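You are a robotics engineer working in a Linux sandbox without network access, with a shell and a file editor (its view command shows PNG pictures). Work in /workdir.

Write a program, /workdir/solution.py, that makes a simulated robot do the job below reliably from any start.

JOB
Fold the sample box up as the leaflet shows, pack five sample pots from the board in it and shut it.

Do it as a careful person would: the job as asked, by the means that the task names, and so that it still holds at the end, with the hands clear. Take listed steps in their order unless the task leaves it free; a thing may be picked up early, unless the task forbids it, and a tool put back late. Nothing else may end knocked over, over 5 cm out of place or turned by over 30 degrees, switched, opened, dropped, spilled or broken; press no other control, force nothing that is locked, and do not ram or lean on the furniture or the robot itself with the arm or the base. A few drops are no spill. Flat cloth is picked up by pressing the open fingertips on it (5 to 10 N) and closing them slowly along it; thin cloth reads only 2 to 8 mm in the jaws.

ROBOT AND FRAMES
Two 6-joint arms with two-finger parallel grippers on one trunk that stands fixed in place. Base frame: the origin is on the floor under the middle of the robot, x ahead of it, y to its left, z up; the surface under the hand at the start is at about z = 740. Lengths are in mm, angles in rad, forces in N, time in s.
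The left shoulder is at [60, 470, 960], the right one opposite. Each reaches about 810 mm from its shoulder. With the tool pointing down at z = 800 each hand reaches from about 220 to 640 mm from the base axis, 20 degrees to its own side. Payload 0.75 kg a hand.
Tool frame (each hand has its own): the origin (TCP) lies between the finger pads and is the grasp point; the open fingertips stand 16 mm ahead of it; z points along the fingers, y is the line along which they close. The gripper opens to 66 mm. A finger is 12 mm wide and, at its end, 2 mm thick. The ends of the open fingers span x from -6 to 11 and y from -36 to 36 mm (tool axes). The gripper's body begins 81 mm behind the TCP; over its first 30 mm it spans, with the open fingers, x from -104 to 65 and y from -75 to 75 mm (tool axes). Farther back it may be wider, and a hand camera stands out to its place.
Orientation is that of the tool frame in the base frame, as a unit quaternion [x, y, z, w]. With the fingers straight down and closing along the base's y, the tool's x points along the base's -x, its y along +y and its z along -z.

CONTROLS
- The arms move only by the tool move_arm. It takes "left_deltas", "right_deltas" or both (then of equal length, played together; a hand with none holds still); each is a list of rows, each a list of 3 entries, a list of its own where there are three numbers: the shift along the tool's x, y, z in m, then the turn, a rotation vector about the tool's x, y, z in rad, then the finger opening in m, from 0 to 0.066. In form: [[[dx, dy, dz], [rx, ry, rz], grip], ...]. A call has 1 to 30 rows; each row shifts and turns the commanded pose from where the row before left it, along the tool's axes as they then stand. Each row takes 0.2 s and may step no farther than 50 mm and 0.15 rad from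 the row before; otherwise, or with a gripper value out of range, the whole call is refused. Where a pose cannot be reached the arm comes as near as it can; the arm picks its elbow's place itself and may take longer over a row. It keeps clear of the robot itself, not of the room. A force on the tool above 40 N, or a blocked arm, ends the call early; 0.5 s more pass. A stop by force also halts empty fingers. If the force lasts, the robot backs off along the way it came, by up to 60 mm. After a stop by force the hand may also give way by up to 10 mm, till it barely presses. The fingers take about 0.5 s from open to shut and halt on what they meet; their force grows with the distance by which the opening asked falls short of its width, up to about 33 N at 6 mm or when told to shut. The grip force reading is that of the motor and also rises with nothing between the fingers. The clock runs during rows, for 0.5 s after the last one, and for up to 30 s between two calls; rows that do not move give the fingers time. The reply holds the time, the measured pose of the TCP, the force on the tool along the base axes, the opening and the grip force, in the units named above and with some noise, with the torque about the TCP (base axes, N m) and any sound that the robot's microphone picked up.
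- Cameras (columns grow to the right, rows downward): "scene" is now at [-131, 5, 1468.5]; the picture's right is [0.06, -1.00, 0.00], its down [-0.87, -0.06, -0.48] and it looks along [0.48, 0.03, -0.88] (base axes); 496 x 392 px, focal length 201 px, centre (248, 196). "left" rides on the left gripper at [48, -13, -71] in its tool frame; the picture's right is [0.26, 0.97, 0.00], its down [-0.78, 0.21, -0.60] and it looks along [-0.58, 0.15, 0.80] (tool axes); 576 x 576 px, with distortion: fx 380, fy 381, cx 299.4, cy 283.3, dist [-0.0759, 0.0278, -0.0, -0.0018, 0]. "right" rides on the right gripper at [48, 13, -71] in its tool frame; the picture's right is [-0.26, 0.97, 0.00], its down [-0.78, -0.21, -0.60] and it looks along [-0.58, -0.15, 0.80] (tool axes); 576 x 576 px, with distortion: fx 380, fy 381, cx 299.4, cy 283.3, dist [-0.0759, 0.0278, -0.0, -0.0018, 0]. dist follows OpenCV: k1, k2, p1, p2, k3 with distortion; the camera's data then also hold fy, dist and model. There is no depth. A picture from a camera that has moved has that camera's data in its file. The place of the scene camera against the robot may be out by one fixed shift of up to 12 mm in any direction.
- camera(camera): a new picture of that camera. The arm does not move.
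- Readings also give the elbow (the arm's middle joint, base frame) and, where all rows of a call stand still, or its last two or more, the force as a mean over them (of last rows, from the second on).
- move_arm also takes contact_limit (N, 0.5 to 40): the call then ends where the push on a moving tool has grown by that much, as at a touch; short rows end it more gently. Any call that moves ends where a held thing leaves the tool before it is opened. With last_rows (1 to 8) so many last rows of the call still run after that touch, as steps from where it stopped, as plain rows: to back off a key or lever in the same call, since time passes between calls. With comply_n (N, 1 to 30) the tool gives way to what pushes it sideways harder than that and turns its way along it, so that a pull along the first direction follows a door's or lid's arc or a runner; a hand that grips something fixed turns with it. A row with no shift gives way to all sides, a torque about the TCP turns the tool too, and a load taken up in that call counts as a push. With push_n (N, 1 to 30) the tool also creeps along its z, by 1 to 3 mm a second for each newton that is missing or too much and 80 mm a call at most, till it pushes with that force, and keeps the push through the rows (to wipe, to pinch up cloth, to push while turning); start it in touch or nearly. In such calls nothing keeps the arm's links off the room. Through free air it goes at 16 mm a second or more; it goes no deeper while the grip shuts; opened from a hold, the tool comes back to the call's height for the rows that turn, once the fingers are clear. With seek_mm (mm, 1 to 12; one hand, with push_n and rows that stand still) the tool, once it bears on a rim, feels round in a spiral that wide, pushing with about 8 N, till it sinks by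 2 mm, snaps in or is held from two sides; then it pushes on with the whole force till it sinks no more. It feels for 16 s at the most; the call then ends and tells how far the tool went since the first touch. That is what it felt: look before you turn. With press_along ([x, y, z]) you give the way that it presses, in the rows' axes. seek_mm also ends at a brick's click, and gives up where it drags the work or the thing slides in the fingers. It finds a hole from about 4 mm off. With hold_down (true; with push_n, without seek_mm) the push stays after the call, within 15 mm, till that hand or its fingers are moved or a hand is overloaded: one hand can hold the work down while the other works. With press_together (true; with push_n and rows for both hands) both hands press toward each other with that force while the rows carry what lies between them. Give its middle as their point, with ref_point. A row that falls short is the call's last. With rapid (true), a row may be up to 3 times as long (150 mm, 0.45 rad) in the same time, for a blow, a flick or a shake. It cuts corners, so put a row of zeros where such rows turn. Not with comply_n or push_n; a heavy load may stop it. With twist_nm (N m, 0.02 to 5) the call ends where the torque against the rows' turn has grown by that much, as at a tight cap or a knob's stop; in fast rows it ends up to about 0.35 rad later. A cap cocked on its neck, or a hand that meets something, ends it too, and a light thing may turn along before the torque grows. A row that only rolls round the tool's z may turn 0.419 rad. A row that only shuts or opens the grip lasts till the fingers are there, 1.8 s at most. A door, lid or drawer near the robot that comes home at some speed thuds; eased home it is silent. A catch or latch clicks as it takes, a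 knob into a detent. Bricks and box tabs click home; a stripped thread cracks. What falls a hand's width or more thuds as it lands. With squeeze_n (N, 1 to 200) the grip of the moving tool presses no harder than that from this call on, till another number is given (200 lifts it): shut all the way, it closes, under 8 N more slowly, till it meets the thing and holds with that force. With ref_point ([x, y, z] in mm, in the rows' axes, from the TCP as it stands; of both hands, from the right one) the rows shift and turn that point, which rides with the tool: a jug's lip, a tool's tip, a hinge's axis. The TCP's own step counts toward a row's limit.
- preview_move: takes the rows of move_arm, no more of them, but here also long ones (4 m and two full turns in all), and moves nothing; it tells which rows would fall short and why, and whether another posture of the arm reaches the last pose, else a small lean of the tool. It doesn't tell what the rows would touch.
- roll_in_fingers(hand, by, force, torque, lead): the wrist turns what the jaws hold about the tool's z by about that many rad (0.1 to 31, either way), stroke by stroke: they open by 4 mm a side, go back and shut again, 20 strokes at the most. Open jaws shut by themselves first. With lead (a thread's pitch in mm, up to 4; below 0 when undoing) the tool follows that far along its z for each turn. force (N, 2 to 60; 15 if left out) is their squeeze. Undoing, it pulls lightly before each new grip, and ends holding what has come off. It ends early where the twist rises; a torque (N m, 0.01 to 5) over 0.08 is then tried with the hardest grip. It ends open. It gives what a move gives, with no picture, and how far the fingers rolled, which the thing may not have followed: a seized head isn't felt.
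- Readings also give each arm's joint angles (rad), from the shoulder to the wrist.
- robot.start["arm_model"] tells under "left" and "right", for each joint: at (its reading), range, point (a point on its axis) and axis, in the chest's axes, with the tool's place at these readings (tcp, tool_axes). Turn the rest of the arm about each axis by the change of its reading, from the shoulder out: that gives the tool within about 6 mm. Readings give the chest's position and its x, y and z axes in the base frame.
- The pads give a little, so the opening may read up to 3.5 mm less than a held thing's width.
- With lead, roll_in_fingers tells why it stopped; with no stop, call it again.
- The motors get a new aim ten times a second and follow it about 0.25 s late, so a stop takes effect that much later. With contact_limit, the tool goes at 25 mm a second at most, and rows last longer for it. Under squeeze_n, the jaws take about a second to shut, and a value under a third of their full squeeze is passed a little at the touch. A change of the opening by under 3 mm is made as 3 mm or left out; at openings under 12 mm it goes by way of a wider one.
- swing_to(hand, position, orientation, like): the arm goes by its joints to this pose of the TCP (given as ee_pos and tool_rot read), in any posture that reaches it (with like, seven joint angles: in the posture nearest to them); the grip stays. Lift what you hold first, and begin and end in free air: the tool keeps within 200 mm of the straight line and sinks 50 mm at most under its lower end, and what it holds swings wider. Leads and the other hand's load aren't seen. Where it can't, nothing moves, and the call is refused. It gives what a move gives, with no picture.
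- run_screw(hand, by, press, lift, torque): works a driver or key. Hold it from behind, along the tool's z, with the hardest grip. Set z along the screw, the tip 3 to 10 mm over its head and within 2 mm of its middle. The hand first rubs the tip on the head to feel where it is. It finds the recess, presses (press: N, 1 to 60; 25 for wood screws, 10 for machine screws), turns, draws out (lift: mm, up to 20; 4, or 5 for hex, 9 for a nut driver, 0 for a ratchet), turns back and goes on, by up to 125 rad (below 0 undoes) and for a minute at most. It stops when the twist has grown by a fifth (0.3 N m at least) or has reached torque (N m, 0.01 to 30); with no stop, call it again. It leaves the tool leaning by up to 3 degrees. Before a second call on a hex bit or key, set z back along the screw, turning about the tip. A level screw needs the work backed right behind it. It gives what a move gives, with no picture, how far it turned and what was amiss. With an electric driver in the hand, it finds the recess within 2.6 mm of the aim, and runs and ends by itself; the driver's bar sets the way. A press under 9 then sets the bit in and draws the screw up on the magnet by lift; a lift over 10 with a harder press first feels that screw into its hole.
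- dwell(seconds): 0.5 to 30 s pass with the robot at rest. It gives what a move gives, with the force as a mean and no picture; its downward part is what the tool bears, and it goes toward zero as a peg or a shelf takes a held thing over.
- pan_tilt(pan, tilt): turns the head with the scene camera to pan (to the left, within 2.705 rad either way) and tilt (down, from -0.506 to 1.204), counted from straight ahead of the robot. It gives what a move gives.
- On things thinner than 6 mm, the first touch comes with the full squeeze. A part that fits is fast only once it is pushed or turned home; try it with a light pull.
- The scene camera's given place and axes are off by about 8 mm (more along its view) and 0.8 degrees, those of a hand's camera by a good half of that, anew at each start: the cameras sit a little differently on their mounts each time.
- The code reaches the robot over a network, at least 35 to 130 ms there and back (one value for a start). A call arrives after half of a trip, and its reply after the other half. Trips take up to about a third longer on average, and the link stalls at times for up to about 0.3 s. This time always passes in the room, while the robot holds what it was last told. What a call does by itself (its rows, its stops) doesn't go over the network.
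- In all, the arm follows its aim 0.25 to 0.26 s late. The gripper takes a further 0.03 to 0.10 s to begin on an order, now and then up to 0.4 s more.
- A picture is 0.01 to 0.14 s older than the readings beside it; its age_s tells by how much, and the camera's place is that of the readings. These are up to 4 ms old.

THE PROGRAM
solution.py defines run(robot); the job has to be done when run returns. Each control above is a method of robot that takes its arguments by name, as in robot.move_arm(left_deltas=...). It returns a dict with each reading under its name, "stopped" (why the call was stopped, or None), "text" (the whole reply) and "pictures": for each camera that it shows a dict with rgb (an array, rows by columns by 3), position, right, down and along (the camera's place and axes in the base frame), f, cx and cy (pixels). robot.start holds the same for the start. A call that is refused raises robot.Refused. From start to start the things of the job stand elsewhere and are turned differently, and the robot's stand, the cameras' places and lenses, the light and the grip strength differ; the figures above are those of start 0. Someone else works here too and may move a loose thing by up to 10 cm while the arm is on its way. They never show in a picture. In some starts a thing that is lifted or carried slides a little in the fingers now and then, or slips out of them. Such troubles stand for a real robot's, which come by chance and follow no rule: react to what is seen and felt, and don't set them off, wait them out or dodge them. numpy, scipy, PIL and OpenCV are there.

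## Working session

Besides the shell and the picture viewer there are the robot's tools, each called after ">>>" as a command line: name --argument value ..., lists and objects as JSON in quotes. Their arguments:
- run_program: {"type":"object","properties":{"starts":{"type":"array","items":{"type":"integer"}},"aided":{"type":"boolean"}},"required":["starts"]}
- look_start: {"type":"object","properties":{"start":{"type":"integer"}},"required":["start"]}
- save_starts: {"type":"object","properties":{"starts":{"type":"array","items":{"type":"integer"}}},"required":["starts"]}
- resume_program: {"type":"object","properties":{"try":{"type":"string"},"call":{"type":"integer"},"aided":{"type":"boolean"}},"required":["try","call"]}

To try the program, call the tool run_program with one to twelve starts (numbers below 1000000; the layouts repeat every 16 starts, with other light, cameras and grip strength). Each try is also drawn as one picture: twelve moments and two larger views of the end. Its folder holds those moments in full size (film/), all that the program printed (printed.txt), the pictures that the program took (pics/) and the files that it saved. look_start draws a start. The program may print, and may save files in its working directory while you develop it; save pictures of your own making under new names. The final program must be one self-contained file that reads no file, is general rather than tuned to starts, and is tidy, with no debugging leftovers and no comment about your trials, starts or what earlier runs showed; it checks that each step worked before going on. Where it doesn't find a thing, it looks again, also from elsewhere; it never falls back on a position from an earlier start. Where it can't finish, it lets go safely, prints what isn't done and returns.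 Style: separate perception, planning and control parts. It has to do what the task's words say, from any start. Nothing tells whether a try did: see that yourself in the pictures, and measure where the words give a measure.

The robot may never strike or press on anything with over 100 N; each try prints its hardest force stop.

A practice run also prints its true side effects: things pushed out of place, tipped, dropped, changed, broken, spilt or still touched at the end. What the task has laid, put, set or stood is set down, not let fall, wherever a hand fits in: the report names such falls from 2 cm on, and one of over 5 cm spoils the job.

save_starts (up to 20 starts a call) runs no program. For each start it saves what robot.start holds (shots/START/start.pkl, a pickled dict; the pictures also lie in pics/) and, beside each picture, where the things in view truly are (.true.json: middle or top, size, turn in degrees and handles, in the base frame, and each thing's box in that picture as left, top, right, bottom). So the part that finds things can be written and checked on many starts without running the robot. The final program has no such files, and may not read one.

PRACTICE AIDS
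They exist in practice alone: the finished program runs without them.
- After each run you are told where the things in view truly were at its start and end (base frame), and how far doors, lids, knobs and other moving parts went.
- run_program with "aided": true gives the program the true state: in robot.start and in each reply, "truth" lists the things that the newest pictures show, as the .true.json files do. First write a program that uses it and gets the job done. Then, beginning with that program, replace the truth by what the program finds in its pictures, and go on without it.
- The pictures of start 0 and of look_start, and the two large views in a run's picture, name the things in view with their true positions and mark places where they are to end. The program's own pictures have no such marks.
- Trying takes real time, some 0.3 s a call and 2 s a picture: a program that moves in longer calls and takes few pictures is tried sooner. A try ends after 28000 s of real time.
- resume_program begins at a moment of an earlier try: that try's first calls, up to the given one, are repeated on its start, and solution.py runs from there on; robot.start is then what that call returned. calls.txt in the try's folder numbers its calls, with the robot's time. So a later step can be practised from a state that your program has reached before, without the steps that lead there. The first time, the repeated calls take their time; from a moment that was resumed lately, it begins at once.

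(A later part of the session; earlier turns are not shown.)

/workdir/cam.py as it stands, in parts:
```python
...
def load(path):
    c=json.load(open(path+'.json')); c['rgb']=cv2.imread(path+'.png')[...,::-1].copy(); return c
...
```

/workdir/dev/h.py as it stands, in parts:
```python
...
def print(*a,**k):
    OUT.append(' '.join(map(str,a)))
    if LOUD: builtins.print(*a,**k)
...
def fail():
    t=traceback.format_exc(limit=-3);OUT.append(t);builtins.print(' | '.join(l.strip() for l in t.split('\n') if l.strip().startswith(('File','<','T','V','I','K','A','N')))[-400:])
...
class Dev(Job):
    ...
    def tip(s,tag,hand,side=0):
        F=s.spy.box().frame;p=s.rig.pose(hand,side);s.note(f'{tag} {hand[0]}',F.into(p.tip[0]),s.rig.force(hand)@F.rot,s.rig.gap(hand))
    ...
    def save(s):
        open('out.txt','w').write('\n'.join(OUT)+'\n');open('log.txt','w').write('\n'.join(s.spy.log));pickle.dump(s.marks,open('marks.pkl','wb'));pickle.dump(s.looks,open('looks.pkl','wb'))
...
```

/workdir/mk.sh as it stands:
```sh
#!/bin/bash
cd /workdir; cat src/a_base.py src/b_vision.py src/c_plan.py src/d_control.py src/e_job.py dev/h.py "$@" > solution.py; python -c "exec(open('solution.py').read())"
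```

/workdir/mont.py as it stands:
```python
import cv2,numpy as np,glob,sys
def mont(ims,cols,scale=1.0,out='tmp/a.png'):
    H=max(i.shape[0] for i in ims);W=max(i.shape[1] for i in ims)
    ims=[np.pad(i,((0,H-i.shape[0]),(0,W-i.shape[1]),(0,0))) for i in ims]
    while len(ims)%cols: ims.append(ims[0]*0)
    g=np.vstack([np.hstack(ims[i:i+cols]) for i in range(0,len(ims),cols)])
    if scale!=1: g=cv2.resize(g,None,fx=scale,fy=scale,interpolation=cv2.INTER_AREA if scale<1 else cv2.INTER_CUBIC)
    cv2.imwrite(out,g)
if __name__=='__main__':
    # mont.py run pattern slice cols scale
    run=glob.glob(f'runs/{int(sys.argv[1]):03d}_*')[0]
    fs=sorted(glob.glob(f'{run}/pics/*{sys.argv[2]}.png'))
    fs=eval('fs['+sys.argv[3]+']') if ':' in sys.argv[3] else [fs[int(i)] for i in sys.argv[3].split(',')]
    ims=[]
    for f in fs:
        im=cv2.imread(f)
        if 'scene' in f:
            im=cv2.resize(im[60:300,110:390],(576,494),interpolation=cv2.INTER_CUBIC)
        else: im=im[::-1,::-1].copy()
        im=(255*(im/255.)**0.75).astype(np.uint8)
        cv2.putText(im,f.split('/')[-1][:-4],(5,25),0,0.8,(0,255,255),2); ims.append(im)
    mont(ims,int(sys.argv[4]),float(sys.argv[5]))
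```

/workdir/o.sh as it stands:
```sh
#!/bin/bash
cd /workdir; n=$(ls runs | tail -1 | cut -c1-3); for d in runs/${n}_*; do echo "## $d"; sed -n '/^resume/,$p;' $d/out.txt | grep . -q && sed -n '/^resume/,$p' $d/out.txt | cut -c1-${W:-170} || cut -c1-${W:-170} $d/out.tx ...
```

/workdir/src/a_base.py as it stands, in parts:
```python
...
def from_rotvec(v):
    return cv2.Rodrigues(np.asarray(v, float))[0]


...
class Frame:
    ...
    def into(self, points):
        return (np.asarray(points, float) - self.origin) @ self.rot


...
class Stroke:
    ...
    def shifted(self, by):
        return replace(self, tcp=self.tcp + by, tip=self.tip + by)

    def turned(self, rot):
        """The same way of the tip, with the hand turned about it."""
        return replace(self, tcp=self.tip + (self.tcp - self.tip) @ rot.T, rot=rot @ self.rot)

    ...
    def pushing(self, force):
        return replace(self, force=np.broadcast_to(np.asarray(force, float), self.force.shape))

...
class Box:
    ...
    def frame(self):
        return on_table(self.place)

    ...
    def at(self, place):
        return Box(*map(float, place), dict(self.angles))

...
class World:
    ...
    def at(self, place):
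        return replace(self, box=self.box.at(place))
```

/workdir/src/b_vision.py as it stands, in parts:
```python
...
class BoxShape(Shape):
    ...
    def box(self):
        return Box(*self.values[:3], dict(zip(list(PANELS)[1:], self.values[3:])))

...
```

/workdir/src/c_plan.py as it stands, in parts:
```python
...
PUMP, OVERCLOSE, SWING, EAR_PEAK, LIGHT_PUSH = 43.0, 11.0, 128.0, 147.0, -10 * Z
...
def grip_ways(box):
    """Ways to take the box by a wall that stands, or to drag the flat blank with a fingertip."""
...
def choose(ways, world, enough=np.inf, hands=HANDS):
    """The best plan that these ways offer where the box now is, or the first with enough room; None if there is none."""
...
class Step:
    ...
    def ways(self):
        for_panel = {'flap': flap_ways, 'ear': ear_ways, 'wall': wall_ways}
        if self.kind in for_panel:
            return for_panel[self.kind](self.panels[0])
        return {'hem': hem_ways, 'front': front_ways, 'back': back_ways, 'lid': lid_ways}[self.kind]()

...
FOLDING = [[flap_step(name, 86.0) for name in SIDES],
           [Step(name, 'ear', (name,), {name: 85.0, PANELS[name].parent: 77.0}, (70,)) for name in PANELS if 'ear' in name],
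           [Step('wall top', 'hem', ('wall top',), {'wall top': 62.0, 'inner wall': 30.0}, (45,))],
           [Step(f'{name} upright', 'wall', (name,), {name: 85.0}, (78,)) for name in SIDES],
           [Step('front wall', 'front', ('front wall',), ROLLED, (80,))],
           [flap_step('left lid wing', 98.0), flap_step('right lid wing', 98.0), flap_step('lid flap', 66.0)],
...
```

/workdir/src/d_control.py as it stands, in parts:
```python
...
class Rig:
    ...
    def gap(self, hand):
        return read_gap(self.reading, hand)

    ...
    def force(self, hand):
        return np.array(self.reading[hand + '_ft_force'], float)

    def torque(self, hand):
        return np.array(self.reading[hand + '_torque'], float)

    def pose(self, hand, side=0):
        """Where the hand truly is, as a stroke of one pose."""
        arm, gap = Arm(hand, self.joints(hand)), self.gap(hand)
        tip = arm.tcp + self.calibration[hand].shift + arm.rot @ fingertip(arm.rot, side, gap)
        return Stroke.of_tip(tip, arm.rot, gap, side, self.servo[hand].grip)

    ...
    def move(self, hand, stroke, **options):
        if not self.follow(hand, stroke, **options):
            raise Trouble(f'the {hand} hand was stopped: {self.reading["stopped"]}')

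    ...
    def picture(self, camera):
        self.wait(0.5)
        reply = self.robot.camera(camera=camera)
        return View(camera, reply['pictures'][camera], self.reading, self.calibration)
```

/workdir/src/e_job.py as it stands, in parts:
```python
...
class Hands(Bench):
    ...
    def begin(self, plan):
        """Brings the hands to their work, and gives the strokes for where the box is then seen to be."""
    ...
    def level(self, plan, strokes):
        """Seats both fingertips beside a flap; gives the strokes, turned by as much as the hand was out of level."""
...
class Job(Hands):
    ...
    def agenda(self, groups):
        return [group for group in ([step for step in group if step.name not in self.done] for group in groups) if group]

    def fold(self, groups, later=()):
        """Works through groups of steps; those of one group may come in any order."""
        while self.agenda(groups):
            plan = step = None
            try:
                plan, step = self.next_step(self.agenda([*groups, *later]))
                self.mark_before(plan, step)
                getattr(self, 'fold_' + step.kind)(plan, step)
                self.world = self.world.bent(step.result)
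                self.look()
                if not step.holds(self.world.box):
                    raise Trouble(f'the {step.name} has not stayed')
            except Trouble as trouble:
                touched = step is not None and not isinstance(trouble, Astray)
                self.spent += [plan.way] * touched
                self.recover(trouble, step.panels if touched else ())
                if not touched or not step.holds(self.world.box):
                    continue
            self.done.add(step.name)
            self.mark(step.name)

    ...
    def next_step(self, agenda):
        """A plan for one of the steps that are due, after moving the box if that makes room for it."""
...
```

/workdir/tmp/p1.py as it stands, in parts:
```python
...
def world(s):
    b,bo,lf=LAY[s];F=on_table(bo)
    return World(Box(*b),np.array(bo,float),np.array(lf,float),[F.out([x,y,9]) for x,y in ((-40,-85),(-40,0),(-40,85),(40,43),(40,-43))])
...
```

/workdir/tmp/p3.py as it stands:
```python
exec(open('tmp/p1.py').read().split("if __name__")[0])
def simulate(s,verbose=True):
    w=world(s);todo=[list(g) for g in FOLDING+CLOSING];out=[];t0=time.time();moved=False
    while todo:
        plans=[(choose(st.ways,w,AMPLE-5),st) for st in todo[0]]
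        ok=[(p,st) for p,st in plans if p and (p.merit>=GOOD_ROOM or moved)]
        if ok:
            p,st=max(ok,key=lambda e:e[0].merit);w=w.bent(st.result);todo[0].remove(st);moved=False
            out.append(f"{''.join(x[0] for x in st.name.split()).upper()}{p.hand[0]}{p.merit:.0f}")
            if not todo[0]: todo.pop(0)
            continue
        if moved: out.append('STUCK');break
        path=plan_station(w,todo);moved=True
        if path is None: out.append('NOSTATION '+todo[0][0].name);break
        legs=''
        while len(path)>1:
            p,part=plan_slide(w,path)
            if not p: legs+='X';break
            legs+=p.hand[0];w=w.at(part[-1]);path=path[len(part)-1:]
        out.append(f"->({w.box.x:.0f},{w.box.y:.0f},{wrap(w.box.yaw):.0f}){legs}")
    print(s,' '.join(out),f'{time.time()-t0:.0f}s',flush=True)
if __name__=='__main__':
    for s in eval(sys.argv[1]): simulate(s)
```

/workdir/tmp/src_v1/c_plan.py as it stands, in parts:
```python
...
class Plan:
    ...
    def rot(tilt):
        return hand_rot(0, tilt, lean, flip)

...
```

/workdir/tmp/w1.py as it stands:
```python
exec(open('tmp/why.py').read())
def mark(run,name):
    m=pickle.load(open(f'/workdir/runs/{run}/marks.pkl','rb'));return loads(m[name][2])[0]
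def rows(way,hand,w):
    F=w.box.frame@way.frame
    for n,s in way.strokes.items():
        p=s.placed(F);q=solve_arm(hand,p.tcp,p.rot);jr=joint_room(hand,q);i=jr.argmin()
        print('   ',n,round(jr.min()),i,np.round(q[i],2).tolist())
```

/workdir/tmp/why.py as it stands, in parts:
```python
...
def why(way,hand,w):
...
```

```bash
cd /workdir; grep "^==" runs/086_start12/out.txt | sed -n '22,26p'; sed -n '331,350p' runs/086_start12/log.txt; cat > dev/x7.py <<'E'
def run(robot):
    j=Dev(robot);rig=j.rig
    try:
        plan,step=j.next_step(j.agenda(FOLDING));hand=plan.hand;name=step.panels[0];print(step.name,plan.way.cost)
        st=j.level(plan,j.begin(plan));F=j.world.box.frame@plan.way.frame;ax=F.rot[:,1]
        def ang(): return round(j.spy.truth[name]['now'],1)
        def state(tag):
            tips=[F.into(rig.pose(hand,s).tip[0]) for s in (1,-1)]
            print('    ',tag,'gap',rig.gap(hand),'ang',ang(),'tips',*tips,'F',(rig.force(hand)@F.rot).round(),'T',round(rig.torque(hand)@ax,2))
        def trial(dt=0,sq=11,push=20,dx=0,slow=False,pic=False):
            R=from_rotvec(np.radians(dt)*ax);f=lambda s:s.turned(R).shifted(dx*F.rot[:,0]).pushing(-push*Z)
            pinch,rock=f(st['pinch 0']),f(st['rock 0'])[:11]
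            print('trial',dt,sq,push,dx,slow)
            rig.move(hand,pinch[[0,0]].pushing(0).shifted(5*Z)+pinch[[0,0]])
            rig.move(hand,pinch,squeeze_n=sq);state('pinch')
            if pic: rig.picture(hand);state('later')
            if slow:
                for i in range(len(rock)): rig.move(hand,rock[i]);state(f'row {i}')
            else: rig.move(hand,rock);state('rock')
            rig.move(hand,rock[::-1][::2]+pinch[::-1][3:].pushing(LIGHT_PUSH))
        trial(pic=True);trial(slow=True)
        for dt in (-1.2,-.6,.6): trial(dt=dt)
        trial(sq=16);trial(push=13);trial(dx=-3);trial(dx=3)
    except Exception: fail()
    finally: j.save()
E
sed -i 's/touched = step is not None and/touched = plan is not None and/; s/            plan = step = None/            plan = step = None/' src/e_job.py; ./mk.sh dev/x7.py; python - <<'E'
import pickle
m=pickle.load(open('/workdir/runs/086_start12/marks.pkl','rb'));print({k:v[:2] for k,v in m.items() if 'lid' in k})
E
```

```text
== before lid flap call 328 t 825 344,496,-158 
== before lid flap' call 372 t 937 347,496,-158 
== lid flap call 407 t 1024 349,492,-158 LF:68
== before right lid wing call 407 t 1024 349,492,-158 
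== before right lid wing' call 446 t 1120 359,518,-150 
331 camera  0
332 move_arm l [455.8 221.6 766.2] F[ 5. -3. -2.] g65.8 7
333 move_arm l [452.5 224.3 759.8] F[-6.  3. 12.] g65.0 4
334 move_arm l [452.8 224.1 759.5] F[-10.   5.  20.] g64.5 2
335 move_arm l [453.1 224.3 759.3] F[-8.  5. 22.] g64.2 1
336 move_arm l [452.8 224.7 759.4] F[-2.  1. 16.] g65.0 1
337 move_arm l [452.8 225.1 759.4] F[ 0. -0. 10.] g65.2 1
338 move_arm l [452.7 225.3 759.2] F[ 1. -1. 10.] g65.2 1
339 move_arm l [452.9 225.6 758.9] F[ 1. -0. 10.] g65.2 1
340 move_arm l [452.8 225.7 758.7] F[ 0. -0.  9.] g65.2 1
341 move_arm l [453.  225.6 759.2] F[ 2. -1. 11.] g66.0 1
342 move_arm l [449.9 233.9 759.1] F[-0. -0. 14.] g46.0 9
343 move_arm l [447.1 265.  765.2] F[-2.  1. 19.] g28.2 24
344 dwell  0
345 move_arm l [456.5 228.4 762.1] F[-6.  5. 13.] g66.0 16
346 move_arm l [452.1 234.8 759.4] F[ 2. -0. 12.] g46.2 9
347 move_arm l [448.9 265.9 765.3] F[-2.  2. 20.] g29.0 24
348 dwell  0
349 move_arm l [456.4 228.6 762.3] F[-6.  4. 12.] g66.0 16
350 move_arm l [452.3 235.2 759.4] F[ 5. -4. 10.] g46.5 9
{'before lid flap': (825.0, 328), "before lid flap'": (937.3, 372), 'lid flap': (1024.4, 407), 'before right lid wing': (1024.4, 407), "before right lid wing'": (1120.3, 446), 'right lid wing': (1203.6, 480), 'before left lid wing': (1229.7, 491), 'left lid wing': (1311.8, 525)}
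```

```bash
cd /workdir; (python tmp/p3.py "range(16)" > tmp/p3.txt 2>&1 &) ; sleep 1
```

```text
(no output)
```

>>> resume_program --try "086_start12" --call 328 --aided true

```text
start 12: the program ran to its end; ended at 880 s after 36 calls; force stops 1, the hardest at 42 N; side effects: none; picture: runs/087_start12/film.png
truly, at the start (base frame, mm): sample box middle [336.0, 204.0, 741.0], turned -102.0 degrees; sample pot middle [415.0, -126.0, 761.0], turned 168.0 degrees; sample box inside top [337.0, 203.0, 743.0], turned -102.0 degrees; sample pot middle [552.0, -64.0, 761.0], turned 117.0 degrees; sample pot middle [462.0, -55.0, 761.0], turned 134.0 degrees; sample pot middle [458.0, -205.0, 761.0], turned -175.0 degrees; sample pot middle [505.0, -134.0, 761.0], turned 151.0 degrees; sample box right side middle [310.0, 80.0, 741.0], turned to 0.0 degrees (shut 90.0, open 0.0); sample box right back ear middle [407.0, 61.0, 741.0], turned to 0.0 degrees (shut 90.0, open 0.0); sample box back wall middle [432.0, 184.0, 741.0], turned to -0.0 degrees (shut 90.0, open 0.0); sample box right front ear middle [213.0, 100.0, 741.0], turned to -0.0 degrees (shut 90.0, open 0.0); sample box front wall middle [239.0, 223.0, 741.0], turned to -0.0 degrees (shut 90.0, open 0.0); sample box wall top middle [211.0, 229.0, 741.0], turned to -0.0 degrees (shut 90.0, open 0.0); sample box inner wall middle [185.0, 234.0, 741.0], turned to -0.0 degrees (shut 90.0, open 0.0); board middle [472.0, -112.0, 744.0], turned 147.0 degrees; sample box right lid wing middle [504.0, 51.0, 741.0], turned to 0.0 degrees (shut 90.0, open 0.0)
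truly, at the end (base frame, mm): sample box middle [340.0, 509.0, 741.0], turned -158.0 degrees; sample pot middle [415.0, -126.0, 761.0], turned 168.0 degrees; sample box inside top [341.0, 507.0, 743.0], turned -158.0 degrees; sample pot middle [552.0, -64.0, 761.0], turned 117.0 degrees; sample pot middle [462.0, -55.0, 761.0], turned 134.0 degrees; sample pot middle [458.0, -205.0, 761.0], turned -175.0 degrees; sample pot middle [505.0, -134.0, 761.0], turned 151.0 degrees; sample box lid flap middle [444.0, 247.0, 742.0], turned to -0.0 degrees (shut 90.0, open 0.0); sample box lid middle [411.0, 330.0, 742.0], turned to 0.0 degrees (shut 90.0, open 0.0); sample box left lid wing middle [520.0, 370.0, 742.0], turned to 0.2 degrees (shut 90.0, open 0.0); sample box right lid wing middle [305.0, 284.0, 742.0], turned to 0.2 degrees (shut 90.0, open 0.0); sample box back wall middle [377.0, 417.0, 741.0], turned to 0.0 degrees (shut 90.0, open 0.0); sample box left back ear middle [436.0, 469.0, 766.0], turned to 86.1 degrees (shut 90.0, open 0.0); sample box right back ear middle [298.0, 413.0, 766.0], turned to 85.8 degrees (shut 90.0, open 0.0); sample box left side middle [434.0, 546.0, 766.0], turned to 89.5 degrees (shut 90.0, open 0.0); sample box right side middle [245.0, 471.0, 766.0], turned to 88.9 degrees (shut 90.0, open 0.0)
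truly, parts that move: sample box right side turns from 90 (shut) to 0 (open) degrees: 0 at the start, 0 to 143.3 on the way, 88.9 at the end; sample box right back ear turns from 90 (shut) to 0 (open) degrees: 0 at the start, -15.8 to 146.3 on the way, 85.8 at the end; sample box back wall turns from 90 (shut) to 0 (open) degrees: -0 at the start, -0.9 to 0.3 on the way, 0 at the end; sample box right front ear turns from 90 (shut) to 0 (open) degrees: -0 at the start, -15.2 to 144.7 on the way, 89.6 at the end; sample box front wall turns from 90 (shut) to 0 (open) degrees: -0 at the start, -0.5 to 90.5 on the way, 89.5 at the end; sample box wall top turns from 90 (shut) to 0 (open) degrees: -0 at the start, -0 to 90.2 on the way, 80.8 at the end; sample box inner wall turns from 90 (shut) to 0 (open) degrees: -0 at the start, -0 to 109 on the way, 98.3 at the end; sample box right lid wing turns from 90 (shut) to 0 (open) degrees: 0 at the start, 0 to 0.2 on the way, 0.2 at the end
Traceback (most recent call last): | File "solution.py", line 2621, in run | File "solution.py", line 2619, in trial | File "solution.py", line 1927, in move | <run_path>.Trouble: the left hand was stopped: stopped in row 12 (left hand): the force on the tool passed its limit at 42 N (the readings are from after the stop); the commanded pose is now the measured one
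```

```bash
cd /workdir; ./o.sh; cat tmp/p3.txt
```

```text
## runs/087_start12
resume before lid flap 825.0 825.1
lid flap 0.0
   fit 331 l 0 0.85 [-6.5  0.4  0.5] WT:+15 IW:-14
   seat -2.0 | 344,496,-158 RS:89 RFE:90 RBE:86 FW:90 WT:81 IW:98 LS:90 LFE:90 LBE:86
trial 0 11 20 0 False
     pinch gap 42.8 ang 0.3 tips [3.1 1.1 3. ] [-39.6   1.2   1.2] F [-3. -2. 11.] T -0.43
     later gap 42.8 ang 0.4 tips [3.1 1.2 2.9] [-39.7   1.3   1.2] F [-4. -2. 11.] T -0.37
     rock gap 42.5 ang 11.3 tips [3.1 1.6 2.9] [-39.    1.9   8.9] F [-5. -2. 11.] T -0.44
trial 0 11 20 0 True
     pinch gap 40.0 ang 0.1 tips [3.8 0.4 3. ] [-36.1   0.6   1.1] F [-2. -3. 11.] T -0.35
     row 0 gap 39.8 ang 0.1 tips [3.8 0.5 2.9] [-35.9   0.7   1.1] F [-3. -2. 12.] T -0.41
     row 1 gap 39.8 ang 0.4 tips [3.7 0.4 3. ] [-36.1   0.6   1.4] F [-2. -2. 13.] T -0.43
     row 2 gap 39.8 ang 0.7 tips [3.8 0.4 2.9] [-36.    0.6   1.6] F [-2. -3. 14.] T -0.45
     row 3 gap 39.8 ang 0.9 tips [3.8 0.4 2.9] [-36.    0.6   1.7] F [-3. -2. 12.] T -0.46
     row 4 gap 39.8 ang 1.0 tips [3.7 0.5 2.9] [-36.    0.6   1.8] F [-2. -3. 11.] T -0.37
     row 5 gap 39.8 ang 1.3 tips [3.8 0.2 3.1] [-36.    0.4   2.2] F [-2. -3. 12.] T -0.5
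     row 6 gap 39.8 ang 1.6 tips [3.8 0.2 3.2] [-35.9   0.3   2.4] F [-2. -2. 13.] T -0.49
     row 7 gap 39.8 ang 2.2 tips [3.9 0.4 3.1] [-35.9   0.5   2.8] F [-2. -2. 13.] T -0.49
     row 8 gap 39.8 ang 3.5 tips [3.5 0.6 3. ] [-36.2   0.8   3.7] F [-3. -3. 12.] T -0.45
     row 9 gap 39.5 ang 6.7 tips [3.7 0.4 2.9] [-35.7   0.6   5.8] F [-3. -3. 13.] T -0.48
     row 10 gap 39.5 ang 9.9 tips [3.6 0.7 3. ] [-35.5   0.9   8.2] F [-4. -3. 11.] T -0.44
trial -1.2 11 20 0 False
     pinch gap 31.5 ang 0.0 tips [-1.2  1.6  2.8] [-32.6   1.9   0.6] F [-0.  1. 15.] T -0.39
     rock gap 31.0 ang 0.0 tips [-1.3  1.6  3.2] [-32.1   1.9   6.7] F [-1. -2. 14.] T -0.33
      362 move_arm l [450.8 233.5 758.5] F[-0. -0. 15.] g31.5 9
      363 move_arm l [451.5 238.4 763.3] F[ 2. -0. 14.] g31.0 11
      364 move_arm l [450.3 239.1 760.2] F[-2.  2.  8.] g64.5 12
   STOP 364 move_arm stopped in row 12 (left hand): the force on the tool passed its limit at 42 N (the reading
Traceback (most recent call last):
  File "solution.py", line 2621, in run
    for dt in (-1.2,-.6,.6): trial(dt=dt)
                             ~~~~~^^^^^^^
  File "solution.py", line 2619, in trial
    rig.move(hand,rock[::-1][::2]+pinch[::-1][3:].pushing(LIGHT_PUSH))
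    ~~~~~~~~^^^^^^^^^^^^^^^^^^^^^^^^^^^^^^^^^^^^^^^^^^^^^^^^^^^^^^^^^^
  File "solution.py", line 1927, in move
    raise Trouble(f'the {hand} hand was stopped: {self.reading["stopped"]}')
<run_path>.Trouble: the left hand was stopped: stopped in row 12 (left hand): the force on the tool passed its limit at 42 N (the readings are from after the stop); the c
0 ->(355,500,-19)l RSl16 ->(430,425,36)l LSl19 RFEl20 RBEl20 LFEl20 LBEl17 ->(430,425,36) WTl5 LSUl20 RSUl20 ->(400,395,126)l FWl3 ->(520,35,31)l LLWl15 RLWl14 LFl12 ->(460,65,-9)r BWl8 Ll11 37s
1 ->(399,214,-98)l LSl20 RSl11 RFEl20 RBEl20 LBEl20 LFEl20 ->(519,184,-93)l WTl5 RSUl13 LSUl12 ->(474,154,-153)l FWl3 ->(609,94,62)l LLWl20 RLWl13 LFl10 ->(429,109,12)l BWl8 Ll20 26s
2 LSl20 ->(385,144,-114)l RSl14 LFEl20 LBEl20 RBEl13 ->(445,144,-124)l RFEl17 ->(445,144,-124) WTl5 RSUl17 ->(340,204,-164)ll LSUl14 ->(340,204,-164) FWl3 ->(325,399,-179)l LFl17 LLWl15 ->(355,174,-149)l RLWl7 ->(310,174,1)ll BWl16 Ll16 39s
3 LSl16 RSl10 RBEl17 LBEl17 ->(536,241,-88)l RFEl20 LFEl20 ->(536,241,-88) WTl5 LSUl20 RSUl13 ->(461,286,-148)l FWl3 ->(611,256,87)l LLWl20 RLWl20 LFl16 ->(416,121,-53)l BWl17 Ll11 34s
4 ->(320,266,-4)l RSl16 ->(395,281,51)l LSl9 RFEl9 RBEl20 LFEl20 LBEl9 ->(395,281,16)l WTl5 RSUl20 LSUl16 ->(410,296,116)l FWl3 ->(615,61,64)lX RLWl17 LLWl16 ->(345,136,-26)l LFl14 BWl9 Ll20 32s
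5 RSl20 ->(421,416,27)l LSl13 RFEl20 RBEl20 LFEl20 LBEl17 ->(421,416,27) WTl5 LSUl20 RSUl20 ->(391,311,127)l FWl3 ->(616,101,57)l LLWl20 RLWl16 LFl10 ->(511,-19,-148)ll BWr9 Lr14 32s
6 ->(400,340,-65)l LSl18 RSl14 RFEl20 RBEl20 LBEl20 LFEl11 ->(400,340,-10)l WTl5 RSUl20 LSUl10 ->(505,340,130)l FWl3 LFl12 ->(505,355,115)l LLWl15 RLWl13 ->(340,175,-15)l BWl15 Ll13 22s
7 LSl20 RSl17 RFEl20 RBEl20 LFEl20 LBEl20 ->(539,292,-96)l WTl5 RSUl20 LSUl18 ->(464,337,-156)l FWl3 ->(329,487,-156)l LLWl14 LFl14 RLWl9 ->(344,157,-16)l BWl15 Ll18 18s
8 ->(372,119,-63)l LSl7 ->(462,224,-128)l RSl20 RFEl20 LFEl20 RBEl20 LBEl10 ->(522,224,-143)l WTl5 RSUl18 ->(417,299,-168)l LSUl20 ->(462,314,-158)l FWl3 ->(507,224,42)l LFl16 RLWl15 LLWl13 ->(372,119,-33)l BWl12 Ll15 38s
9 ->(404,172,-68)l LSl16 ->(449,202,-133)l RSl20 RFEl20 RBEl20 LFEl20 LBEl11 ->(479,172,-148)l WTl5 RSUl20 LSUl16 ->(479,172,-148) FWl3 ->(659,232,86)lX RLWl20 LFl16 LLWl12 ->(344,142,-34)l BWl16 Ll15 33s
10 ->(350,595,-29)l RSl3 ->(380,265,76)l LSl20 RFEl20 RBEl20 LFEl20 ->(350,280,-14)l LBEl19 ->(365,280,-9)l WTl5 RSUl20 ->(410,280,116)l LSUl20 ->(410,280,116) FWl3 ->(530,40,36)l LLWl17 LFl13 ->(320,175,1)l RLWl13 BWl16 Ll18 51s
11 ->(381,128,-80)l LSl19 ->(396,188,-110)l RSl17 RBEl20 LFEl20 RFEl17 ->(411,173,-145)l LBEl18 ->(441,158,-145)l WTl5 LSUl20 RSUl20 ->(366,248,-170)l FWl3 ->(501,23,50)ll LFl10 ->(501,158,60)l RLWl17 LLWl10 ->(306,173,0)l BWl13 Ll13 29s
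12 LSl20 ->(471,324,-152)l RSl20 RFEl20 RBEl20 LFEl20 LBEl20 ->(456,324,-152)l WTl5 LSUl20 RSUl20 ->(456,339,-157)l FWl3 ->(606,99,53)l LLWl20 RLWl20 LFl10 ->(336,159,-17)l BWl12 Ll20 33s
13 ->(358,256,-96)l RSl20 ->(403,196,-76)l LSl11 RFEl20 RBEl20 LBEl20 LFEl12 ->(523,241,-81)l WTl5 RSUl13 ->(448,136,-106)l LSUl20 ->(448,136,-106) FWl3 ->(568,61,39)l LLWl20 LFl13 ->(328,136,-1)ll RLWl10 BWl14 ->(373,151,19)l Ll8 22s
14 LSl17 ->(428,230,102)l RSl20 RBEl20 LFEl20 LBEl20 RFEl20 ->(428,230,102) WTl5 LSUl20 RSUl20 ->(413,275,152)l FWl3 ->(563,50,37)l LLWl20 LFl16 ->(323,95,-8)ll RLWl13 ->(308,185,2)l BWl12 Ll12 33s
15 LSl9 ->(456,291,-151)l RSl20 RFEl20 RBEl20 LFEl20 LBEl20 ->(456,306,-156)l WTl5 LSUl20 RSUl20 ->(456,336,-156)l FWl3 ->(501,561,144)l LFl20 LLWl15 ->(366,261,14)l RLWl10 BWl8 ->(321,156,-1)l Ll16 39s
```

```bash
cd /workdir; sed -n '9,30p' tmp/why.py; cat tmp/plot.py | head -30; cat > tmp/w4.py <<'E'
exec(open('tmp/w1.py').read());print=builtins.print
w=mark('086_start6','right side upright')['world'];print(w.box.angles)
st=FOLDING[4][0];w2=w.at((505,340,130));print(choose(st.ways,w2))
why(st.ways[0],'left',w2);why(st.ways[3],'left',w2)
w=mark('086_start12','before wall top')['world'];why(FOLDING[2][0].ways[0],'left',w);why(FOLDING[2][0].ways[3],'left',w)
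w=mark('086_start3','right back ear')['world'];print(w.box.place,w.box.angles)
for way in grip_ways(w.box)[::3]:
    print(way.touching,way.cost);why(way,'left',w)
E
python tmp/w4.py 2>&1 | cut -c1-220
```

```text
            c=s.distance(balls)-BALL_RADII;c=np.where(ON_FINGER,np.inf if n in way.touching else 3*(c-FINGER_MARGIN),c-BODY_MARGIN)
            if c.min()<8: i,k=np.unravel_index(c.argmin(),c.shape);o.append(f'{n} {c.min():.0f} row{i} ball{HAND_BALLS[k,:3].astype(int) if k<len(HAND_BALLS) else "fore"}')
        print('  ',{k[:7]:v for k,v in st.items()},'table',np.where(ON_FINGER,np.inf,balls[...,2]-743-BALL_RADII-BODY_MARGIN).min().round(),o)
    if way.held_on: print('  hold',plan_hold(OTHER[hand],w,way,balls)[1])
from mont import mont
def plot(w,extra=(),label=''):
    im=np.full((400,600,3),255,np.uint8)
    px=lambda p:(int((800-p[1])/2.2),int((950-p[0])/2.2))
    cv2.rectangle(im,px((220,700)),px((800,-300)),(220,220,220),-1)
    for s in w.fixtures():
        c=s.frame.out(np.array([(-1,-1,0),(1,-1,0),(1,1,0),(-1,1,0)])*s.half);cv2.polylines(im,[np.array([px(p) for p in c])],True,(200,0,0),1)
    for b,col in [(w.box,(0,0,200))]+[(e,(0,150,0)) for e in extra]:
        for n,f in b.panel_frames().items():
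            c=f.out(vectors(*PANELS[n].outline.T,0));cv2.polylines(im,[np.array([px(p) for p in c])],True,col,1)
    for h in HANDS: cv2.circle(im,px(SHOULDER[h]),4,(0,0,0),-1);cv2.circle(im,px(SHOULDER[h]),int(597/2.2),(150,150,150),1)
    cv2.putText(im,str(label),(5,25),0,.8,(0,0,0),2);return im
{'right side': np.float64(84.13246356911361), 'right front ear': np.float64(71.44824634693163), 'right back ear': np.float64(86.83024183704016), 'front wall': np.float64(0.0), 'wall top': np.float64(49.768624415864046), 
None
 joint -8.0 rim 65 jump 5.8 edge 95.0
   {} table 30.0 []
   {'front w': 35} table 30.0 ['inner wall -2 row8 ball[ 32 -13 -84]']
   {'front w': 90.0, 'wall to': 90.0, 'inner w': 90.0, 'left fr': 90.0, 'right f': 90.0, 'left si': 90.0, 'right s': 90.0} table 30.0 []
  hold 14.20089880377519
 joint 19.0 rim 65 jump 0.8 edge 95.0
   {} table 30.0 []
   {'front w': 35} table 30.0 ['inner wall -2 row8 ball[ 52  13 -84]']
   {'front w': 90.0, 'wall to': 90.0, 'inner w': 90.0, 'left fr': 90.0, 'right f': 90.0, 'left si': 90.0, 'right s': 90.0} table 30.0 []
  hold 14.20089880377519
 joint 10.0 rim 51 jump 0.5 edge 82.0
   {'wall to': 60} table 17.0 ['left front ear 5 row100 ball[ 52  13 -84]']
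   {'wall to': 130} table 17.0 ['left front ear 5 row100 ball[ 52  13 -84]']
 joint 9.0 rim 51 jump 0.5 edge 82.0
   {'wall to': 60} table 17.0 []
   {'wall to': 130} table 17.0 []
[322.8 205.6 -87.3] {'right side': np.float64(75.61508407525604), 'right front ear': np.float64(0.0), 'right back ear': np.float64(85.22936996787367), 'front wall': np.float64(0.0), 'wall top': np.float64(0.0), 'inner wa
('left side',) 0.0
 joint 5.0 rim -3 jump 0.3 edge 99
   {} table 95.0 []
('left side',) 0.0
 joint 32.0 rim -3 jump 0.3 edge 99
   {} table 95.0 []
('left side',) 3.75
 joint 11.0 rim -3 jump 0.4 edge 99
   {} table 95.0 []
('left side',) 3.75
 joint 22.0 rim -3 jump 0.4 edge 99
   {} table 95.0 []
('left side',) 3.75
 joint 1.0 rim -3 jump 0.3 edge 99
   {} table 95.0 []
('left side',) 3.75
 joint 42.0 rim -3 jump 0.3 edge 99
   {} table 95.0 []
('right side',) 0.0
 joint 81.0 rim -3 jump 0.3 edge 99
   {} table 95.0 []
('right side',) 0.0
 joint 79.0 rim -3 jump 0.3 edge 99
   {} table 95.0 []
('right side',) 3.75
 joint 75.0 rim -3 jump 0.3 edge 99
   {} table 95.0 []
('right side',) 3.75
 joint 77.0 rim -3 jump 0.3 edge 99
   {} table 95.0 []
('right side',) 3.75
 joint 73.0 rim -3 jump 0.3 edge 99
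   {} table 95.0 []
('right side',) 3.75
 joint 71.0 rim -3 jump 0.3 edge 99
   {} table 95.0 []
```

```bash
cd /workdir; grep -n "fit" runs/086_start6/out.txt | sed -n '5,12p' | cut -c1-120; sed -n '121,145p' runs/086_start6/log.txt; ls runs/086_start6/pics | tr '\n' ' ' | cut -c1-600; grep -n "TROUBLE\|the flap is\|fit 4[89]\|fit 5" runs/086_start1/out.txt | tail -8 | cut -c1-140; cat mont.py
```

```text
18:   fit 83 l 54 0.87 [ 1.7 -5.  -0.8] 
22:   fit 86 l 0 0.93 [ 3.3 -2.6 -1. ] 
30:   fit 121 l 54 0.76 [ 2.5 -5.7 -1.2] 
34:   fit 124 l 0 0.79 [ 1.9 -2.9 -1.2] 
38:   fit 143 l 54 0.18 [ -9.9 -20.5   9.8] RFE:+8
39:   fit 146 s 130.0 0.91 [ 0.6 -5.  -0.5] RFE:+11
40:   fit 149 l 54 0.82 [ 1.7 -3.9 -0.1] RFE:+15
44:   fit 154 l 0 0.58 [ 1.  -3.8 -0.1] RFE:+9
121 camera  0
122 move_arm l [338.8 216.4 834.1] F[ 4. -4. -1.] g66.1 12
123 dwell  0
124 camera  0
125 move_arm l [337.6 218.9 775.6] F[ 1. -0.  2.] g66.1 3
126 move_arm l [336.9 219.  760.6] F[-0.  1.  5.] g65.8 4
127 move_arm l [337.2 218.9 760.2] F[-3.  2. 19.] g66.1 2
128 move_arm l [325.7 245.8 758.6] F[ 2. -3.  5.] g2.1 13
129 dwell  0
130 move_arm l [349.2 227.6 771.5] F[-3.  2.  2.] g66.1 22
131 move_arm l [350.9 226.7 760.7] F[-1.  0.  3.] g66.1 4
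132 move_arm l [351.1 227.  760.5] F[-1. -0. 17.] g65.5 2
133 move_arm l [354.7 254.4 758.7] F[-5.  1.  9.] g2.1 17
134 dwell  0
135 move_arm l [366.5 237.9 771.5] F[-4.  2.  1.] g65.5 19
136 move_arm l [368.  238.1 760.9] F[-0.  1.  5.] g65.5 4
137 move_arm l [368.  238.3 760.9] F[ 5. -2. 14.] g65.5 2
138 move_arm l [379.7 256.8 758.7] F[-12.   6.  27.] g4.2 18
139 dwell  0
140 move_arm l [367.4 240.9 830.9] F[ 0.  0. -3.] g66.1 18
141 move_arm l [401.2 250.9 988.8] F[-5.  3. -2.] g66.1 13
142 dwell  0
143 camera  0
144 move_arm l [ 207.4  600.4 1044.6] F[2. 2. 2.] g66.1 16
145 dwell  0
000_left.json 000_left.png 000_right.json 000_right.png 000_scene.json 000_scene.png 007_scene.json 007_scene.png 011_left.json 011_left.png 015_left.json 015_left.png 019_left.json 019_left.png 023_left.json 023_left.png 031_right.json 031_right.png 035_right.json 035_right.png 039_right.json 039_right.png 044_right.json 044_right.png 048_scene.json 048_scene.png 053_left.json 053_left.png 063_left.json 063_left.png 068_left.json 068_left.png 105_left.json 105_left.png 108_left.json 108_left.png 149_left.json 149_left.png 152_left.json 152_left.png 174_left.json 174_left.png 177_scene.json 17
158:   fit 484 l 40 0.51 [-4.1 -1.3  0.3] IW:-8
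160:   fit 492 l 54 0.71 [ 0.1 -0.1  0.3] FW:-8
163:   fit 495 l 0 0.77 [ 1.  -2.2  0.3] IW:-7
167:   the flap is no 0.0 | 297,163,6 RLW:26
168:   TROUBLE the flap is not between the fingers | 297,163,6 
169:   fit 519 l 54 0.65 [-1.3  0.5 -0.5] FW:-9 RLW:-23 LLW:-6
170:   fit 523 l 54 0.69 [-2.  -2.2 -0.3] FW:-6 RLW:-23 LF:-7
171:   fit 526 l 54 0.72 [-3.1 -1.9 -0.3] FW:-6 RLW:-23 LF:-10
import cv2,numpy as np,glob,sys
def mont(ims,cols,scale=1.0,out='tmp/a.png'):
    H=max(i.shape[0] for i in ims);W=max(i.shape[1] for i in ims)
    ims=[np.pad(i,((0,H-i.shape[0]),(0,W-i.shape[1]),(0,0))) for i in ims]
    while len(ims)%cols: ims.append(ims[0]*0)
    g=np.vstack([np.hstack(ims[i:i+cols]) for i in range(0,len(ims),cols)])
    if scale!=1: g=cv2.resize(g,None,fx=scale,fy=scale,interpolation=cv2.INTER_AREA if scale<1 else cv2.INTER_CUBIC)
    cv2.imwrite(out,g)
if __name__=='__main__':
    # mont.py run pattern slice cols scale
    run=glob.glob(f'runs/{int(sys.argv[1]):03d}_*')[0]
    fs=sorted(glob.glob(f'{run}/pics/*{sys.argv[2]}.png'))
    fs=eval('fs['+sys.argv[3]+']') if ':' in sys.argv[3] else [fs[int(i)] for i in sys.argv[3].split(',')]
    ims=[]
    for f in fs:
        im=cv2.imread(f)
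        if 'scene' in f:
            im=cv2.resize(im[60:300,110:390],(576,494),interpolation=cv2.INTER_CUBIC)
        else: im=im[::-1,::-1].copy()
        im=(255*(im/255.)**0.75).astype(np.uint8)
        cv2.putText(im,f.split('/')[-1][:-4],(5,25),0,0.8,(0,255,255),2); ims.append(im)
    mont(ims,int(sys.argv[4]),float(sys.argv[5]))
```

```bash
cd /workdir; ls; wc -l src/*.py dev/*.py; cat mk.sh; cat o.sh; ls runs | tail -8
```

```text
cam.py
dev
edgeres.py
errfit.py
errfit2.py
fing.py
fing2.py
flatfit.py
geo_truth.py
ident.py
ident2.py
ident3.py
ident4.py
kin0.py
lay.py
mk.sh
mm.py
mont.py
mosaic.py
o.sh
pics
rect.py
runs
servo.py
shape.py
shots
solution.py
src
start0
tmp
   484 src/a_base.py
   519 src/b_vision.py
   775 src/c_plan.py
   172 src/d_control.py
   543 src/e_job.py
    56 dev/ab.py
    30 dev/collect.py
    28 dev/e1.py
     9 dev/e10.py
    24 dev/e2.py
    20 dev/e3.py
    26 dev/e4.py
    22 dev/e5.py
    15 dev/e6.py
    19 dev/e7.py
    17 dev/e8.py
    19 dev/e9.py
     7 dev/full.py
   106 dev/h.py
   131 dev/lib0.py
   110 dev/lib1.py
    18 dev/x1.py
    36 dev/x2.py
     6 dev/x3.py
    29 dev/x4.py
    17 dev/x5.py
    14 dev/x6.py
    25 dev/x7.py
  3277 total
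#!/bin/bash
cd /workdir; cat src/a_base.py src/b_vision.py src/c_plan.py src/d_control.py src/e_job.py dev/h.py "$@" > solution.py; python -c "exec(open('solution.py').read())"
#!/bin/bash
cd /workdir; n=$(ls runs | tail -1 | cut -c1-3); for d in runs/${n}_*; do echo "## $d"; sed -n '/^resume/,$p;' $d/out.txt | grep . -q && sed -n '/^resume/,$p' $d/out.txt | cut -c1-${W:-170} || cut -c1-${W:-170} $d/out.txt; done | grep -v "${X:-^$}"
083_start7
084_start7
085_start7
086_start1
086_start12
086_start3
086_start6
087_start12
```

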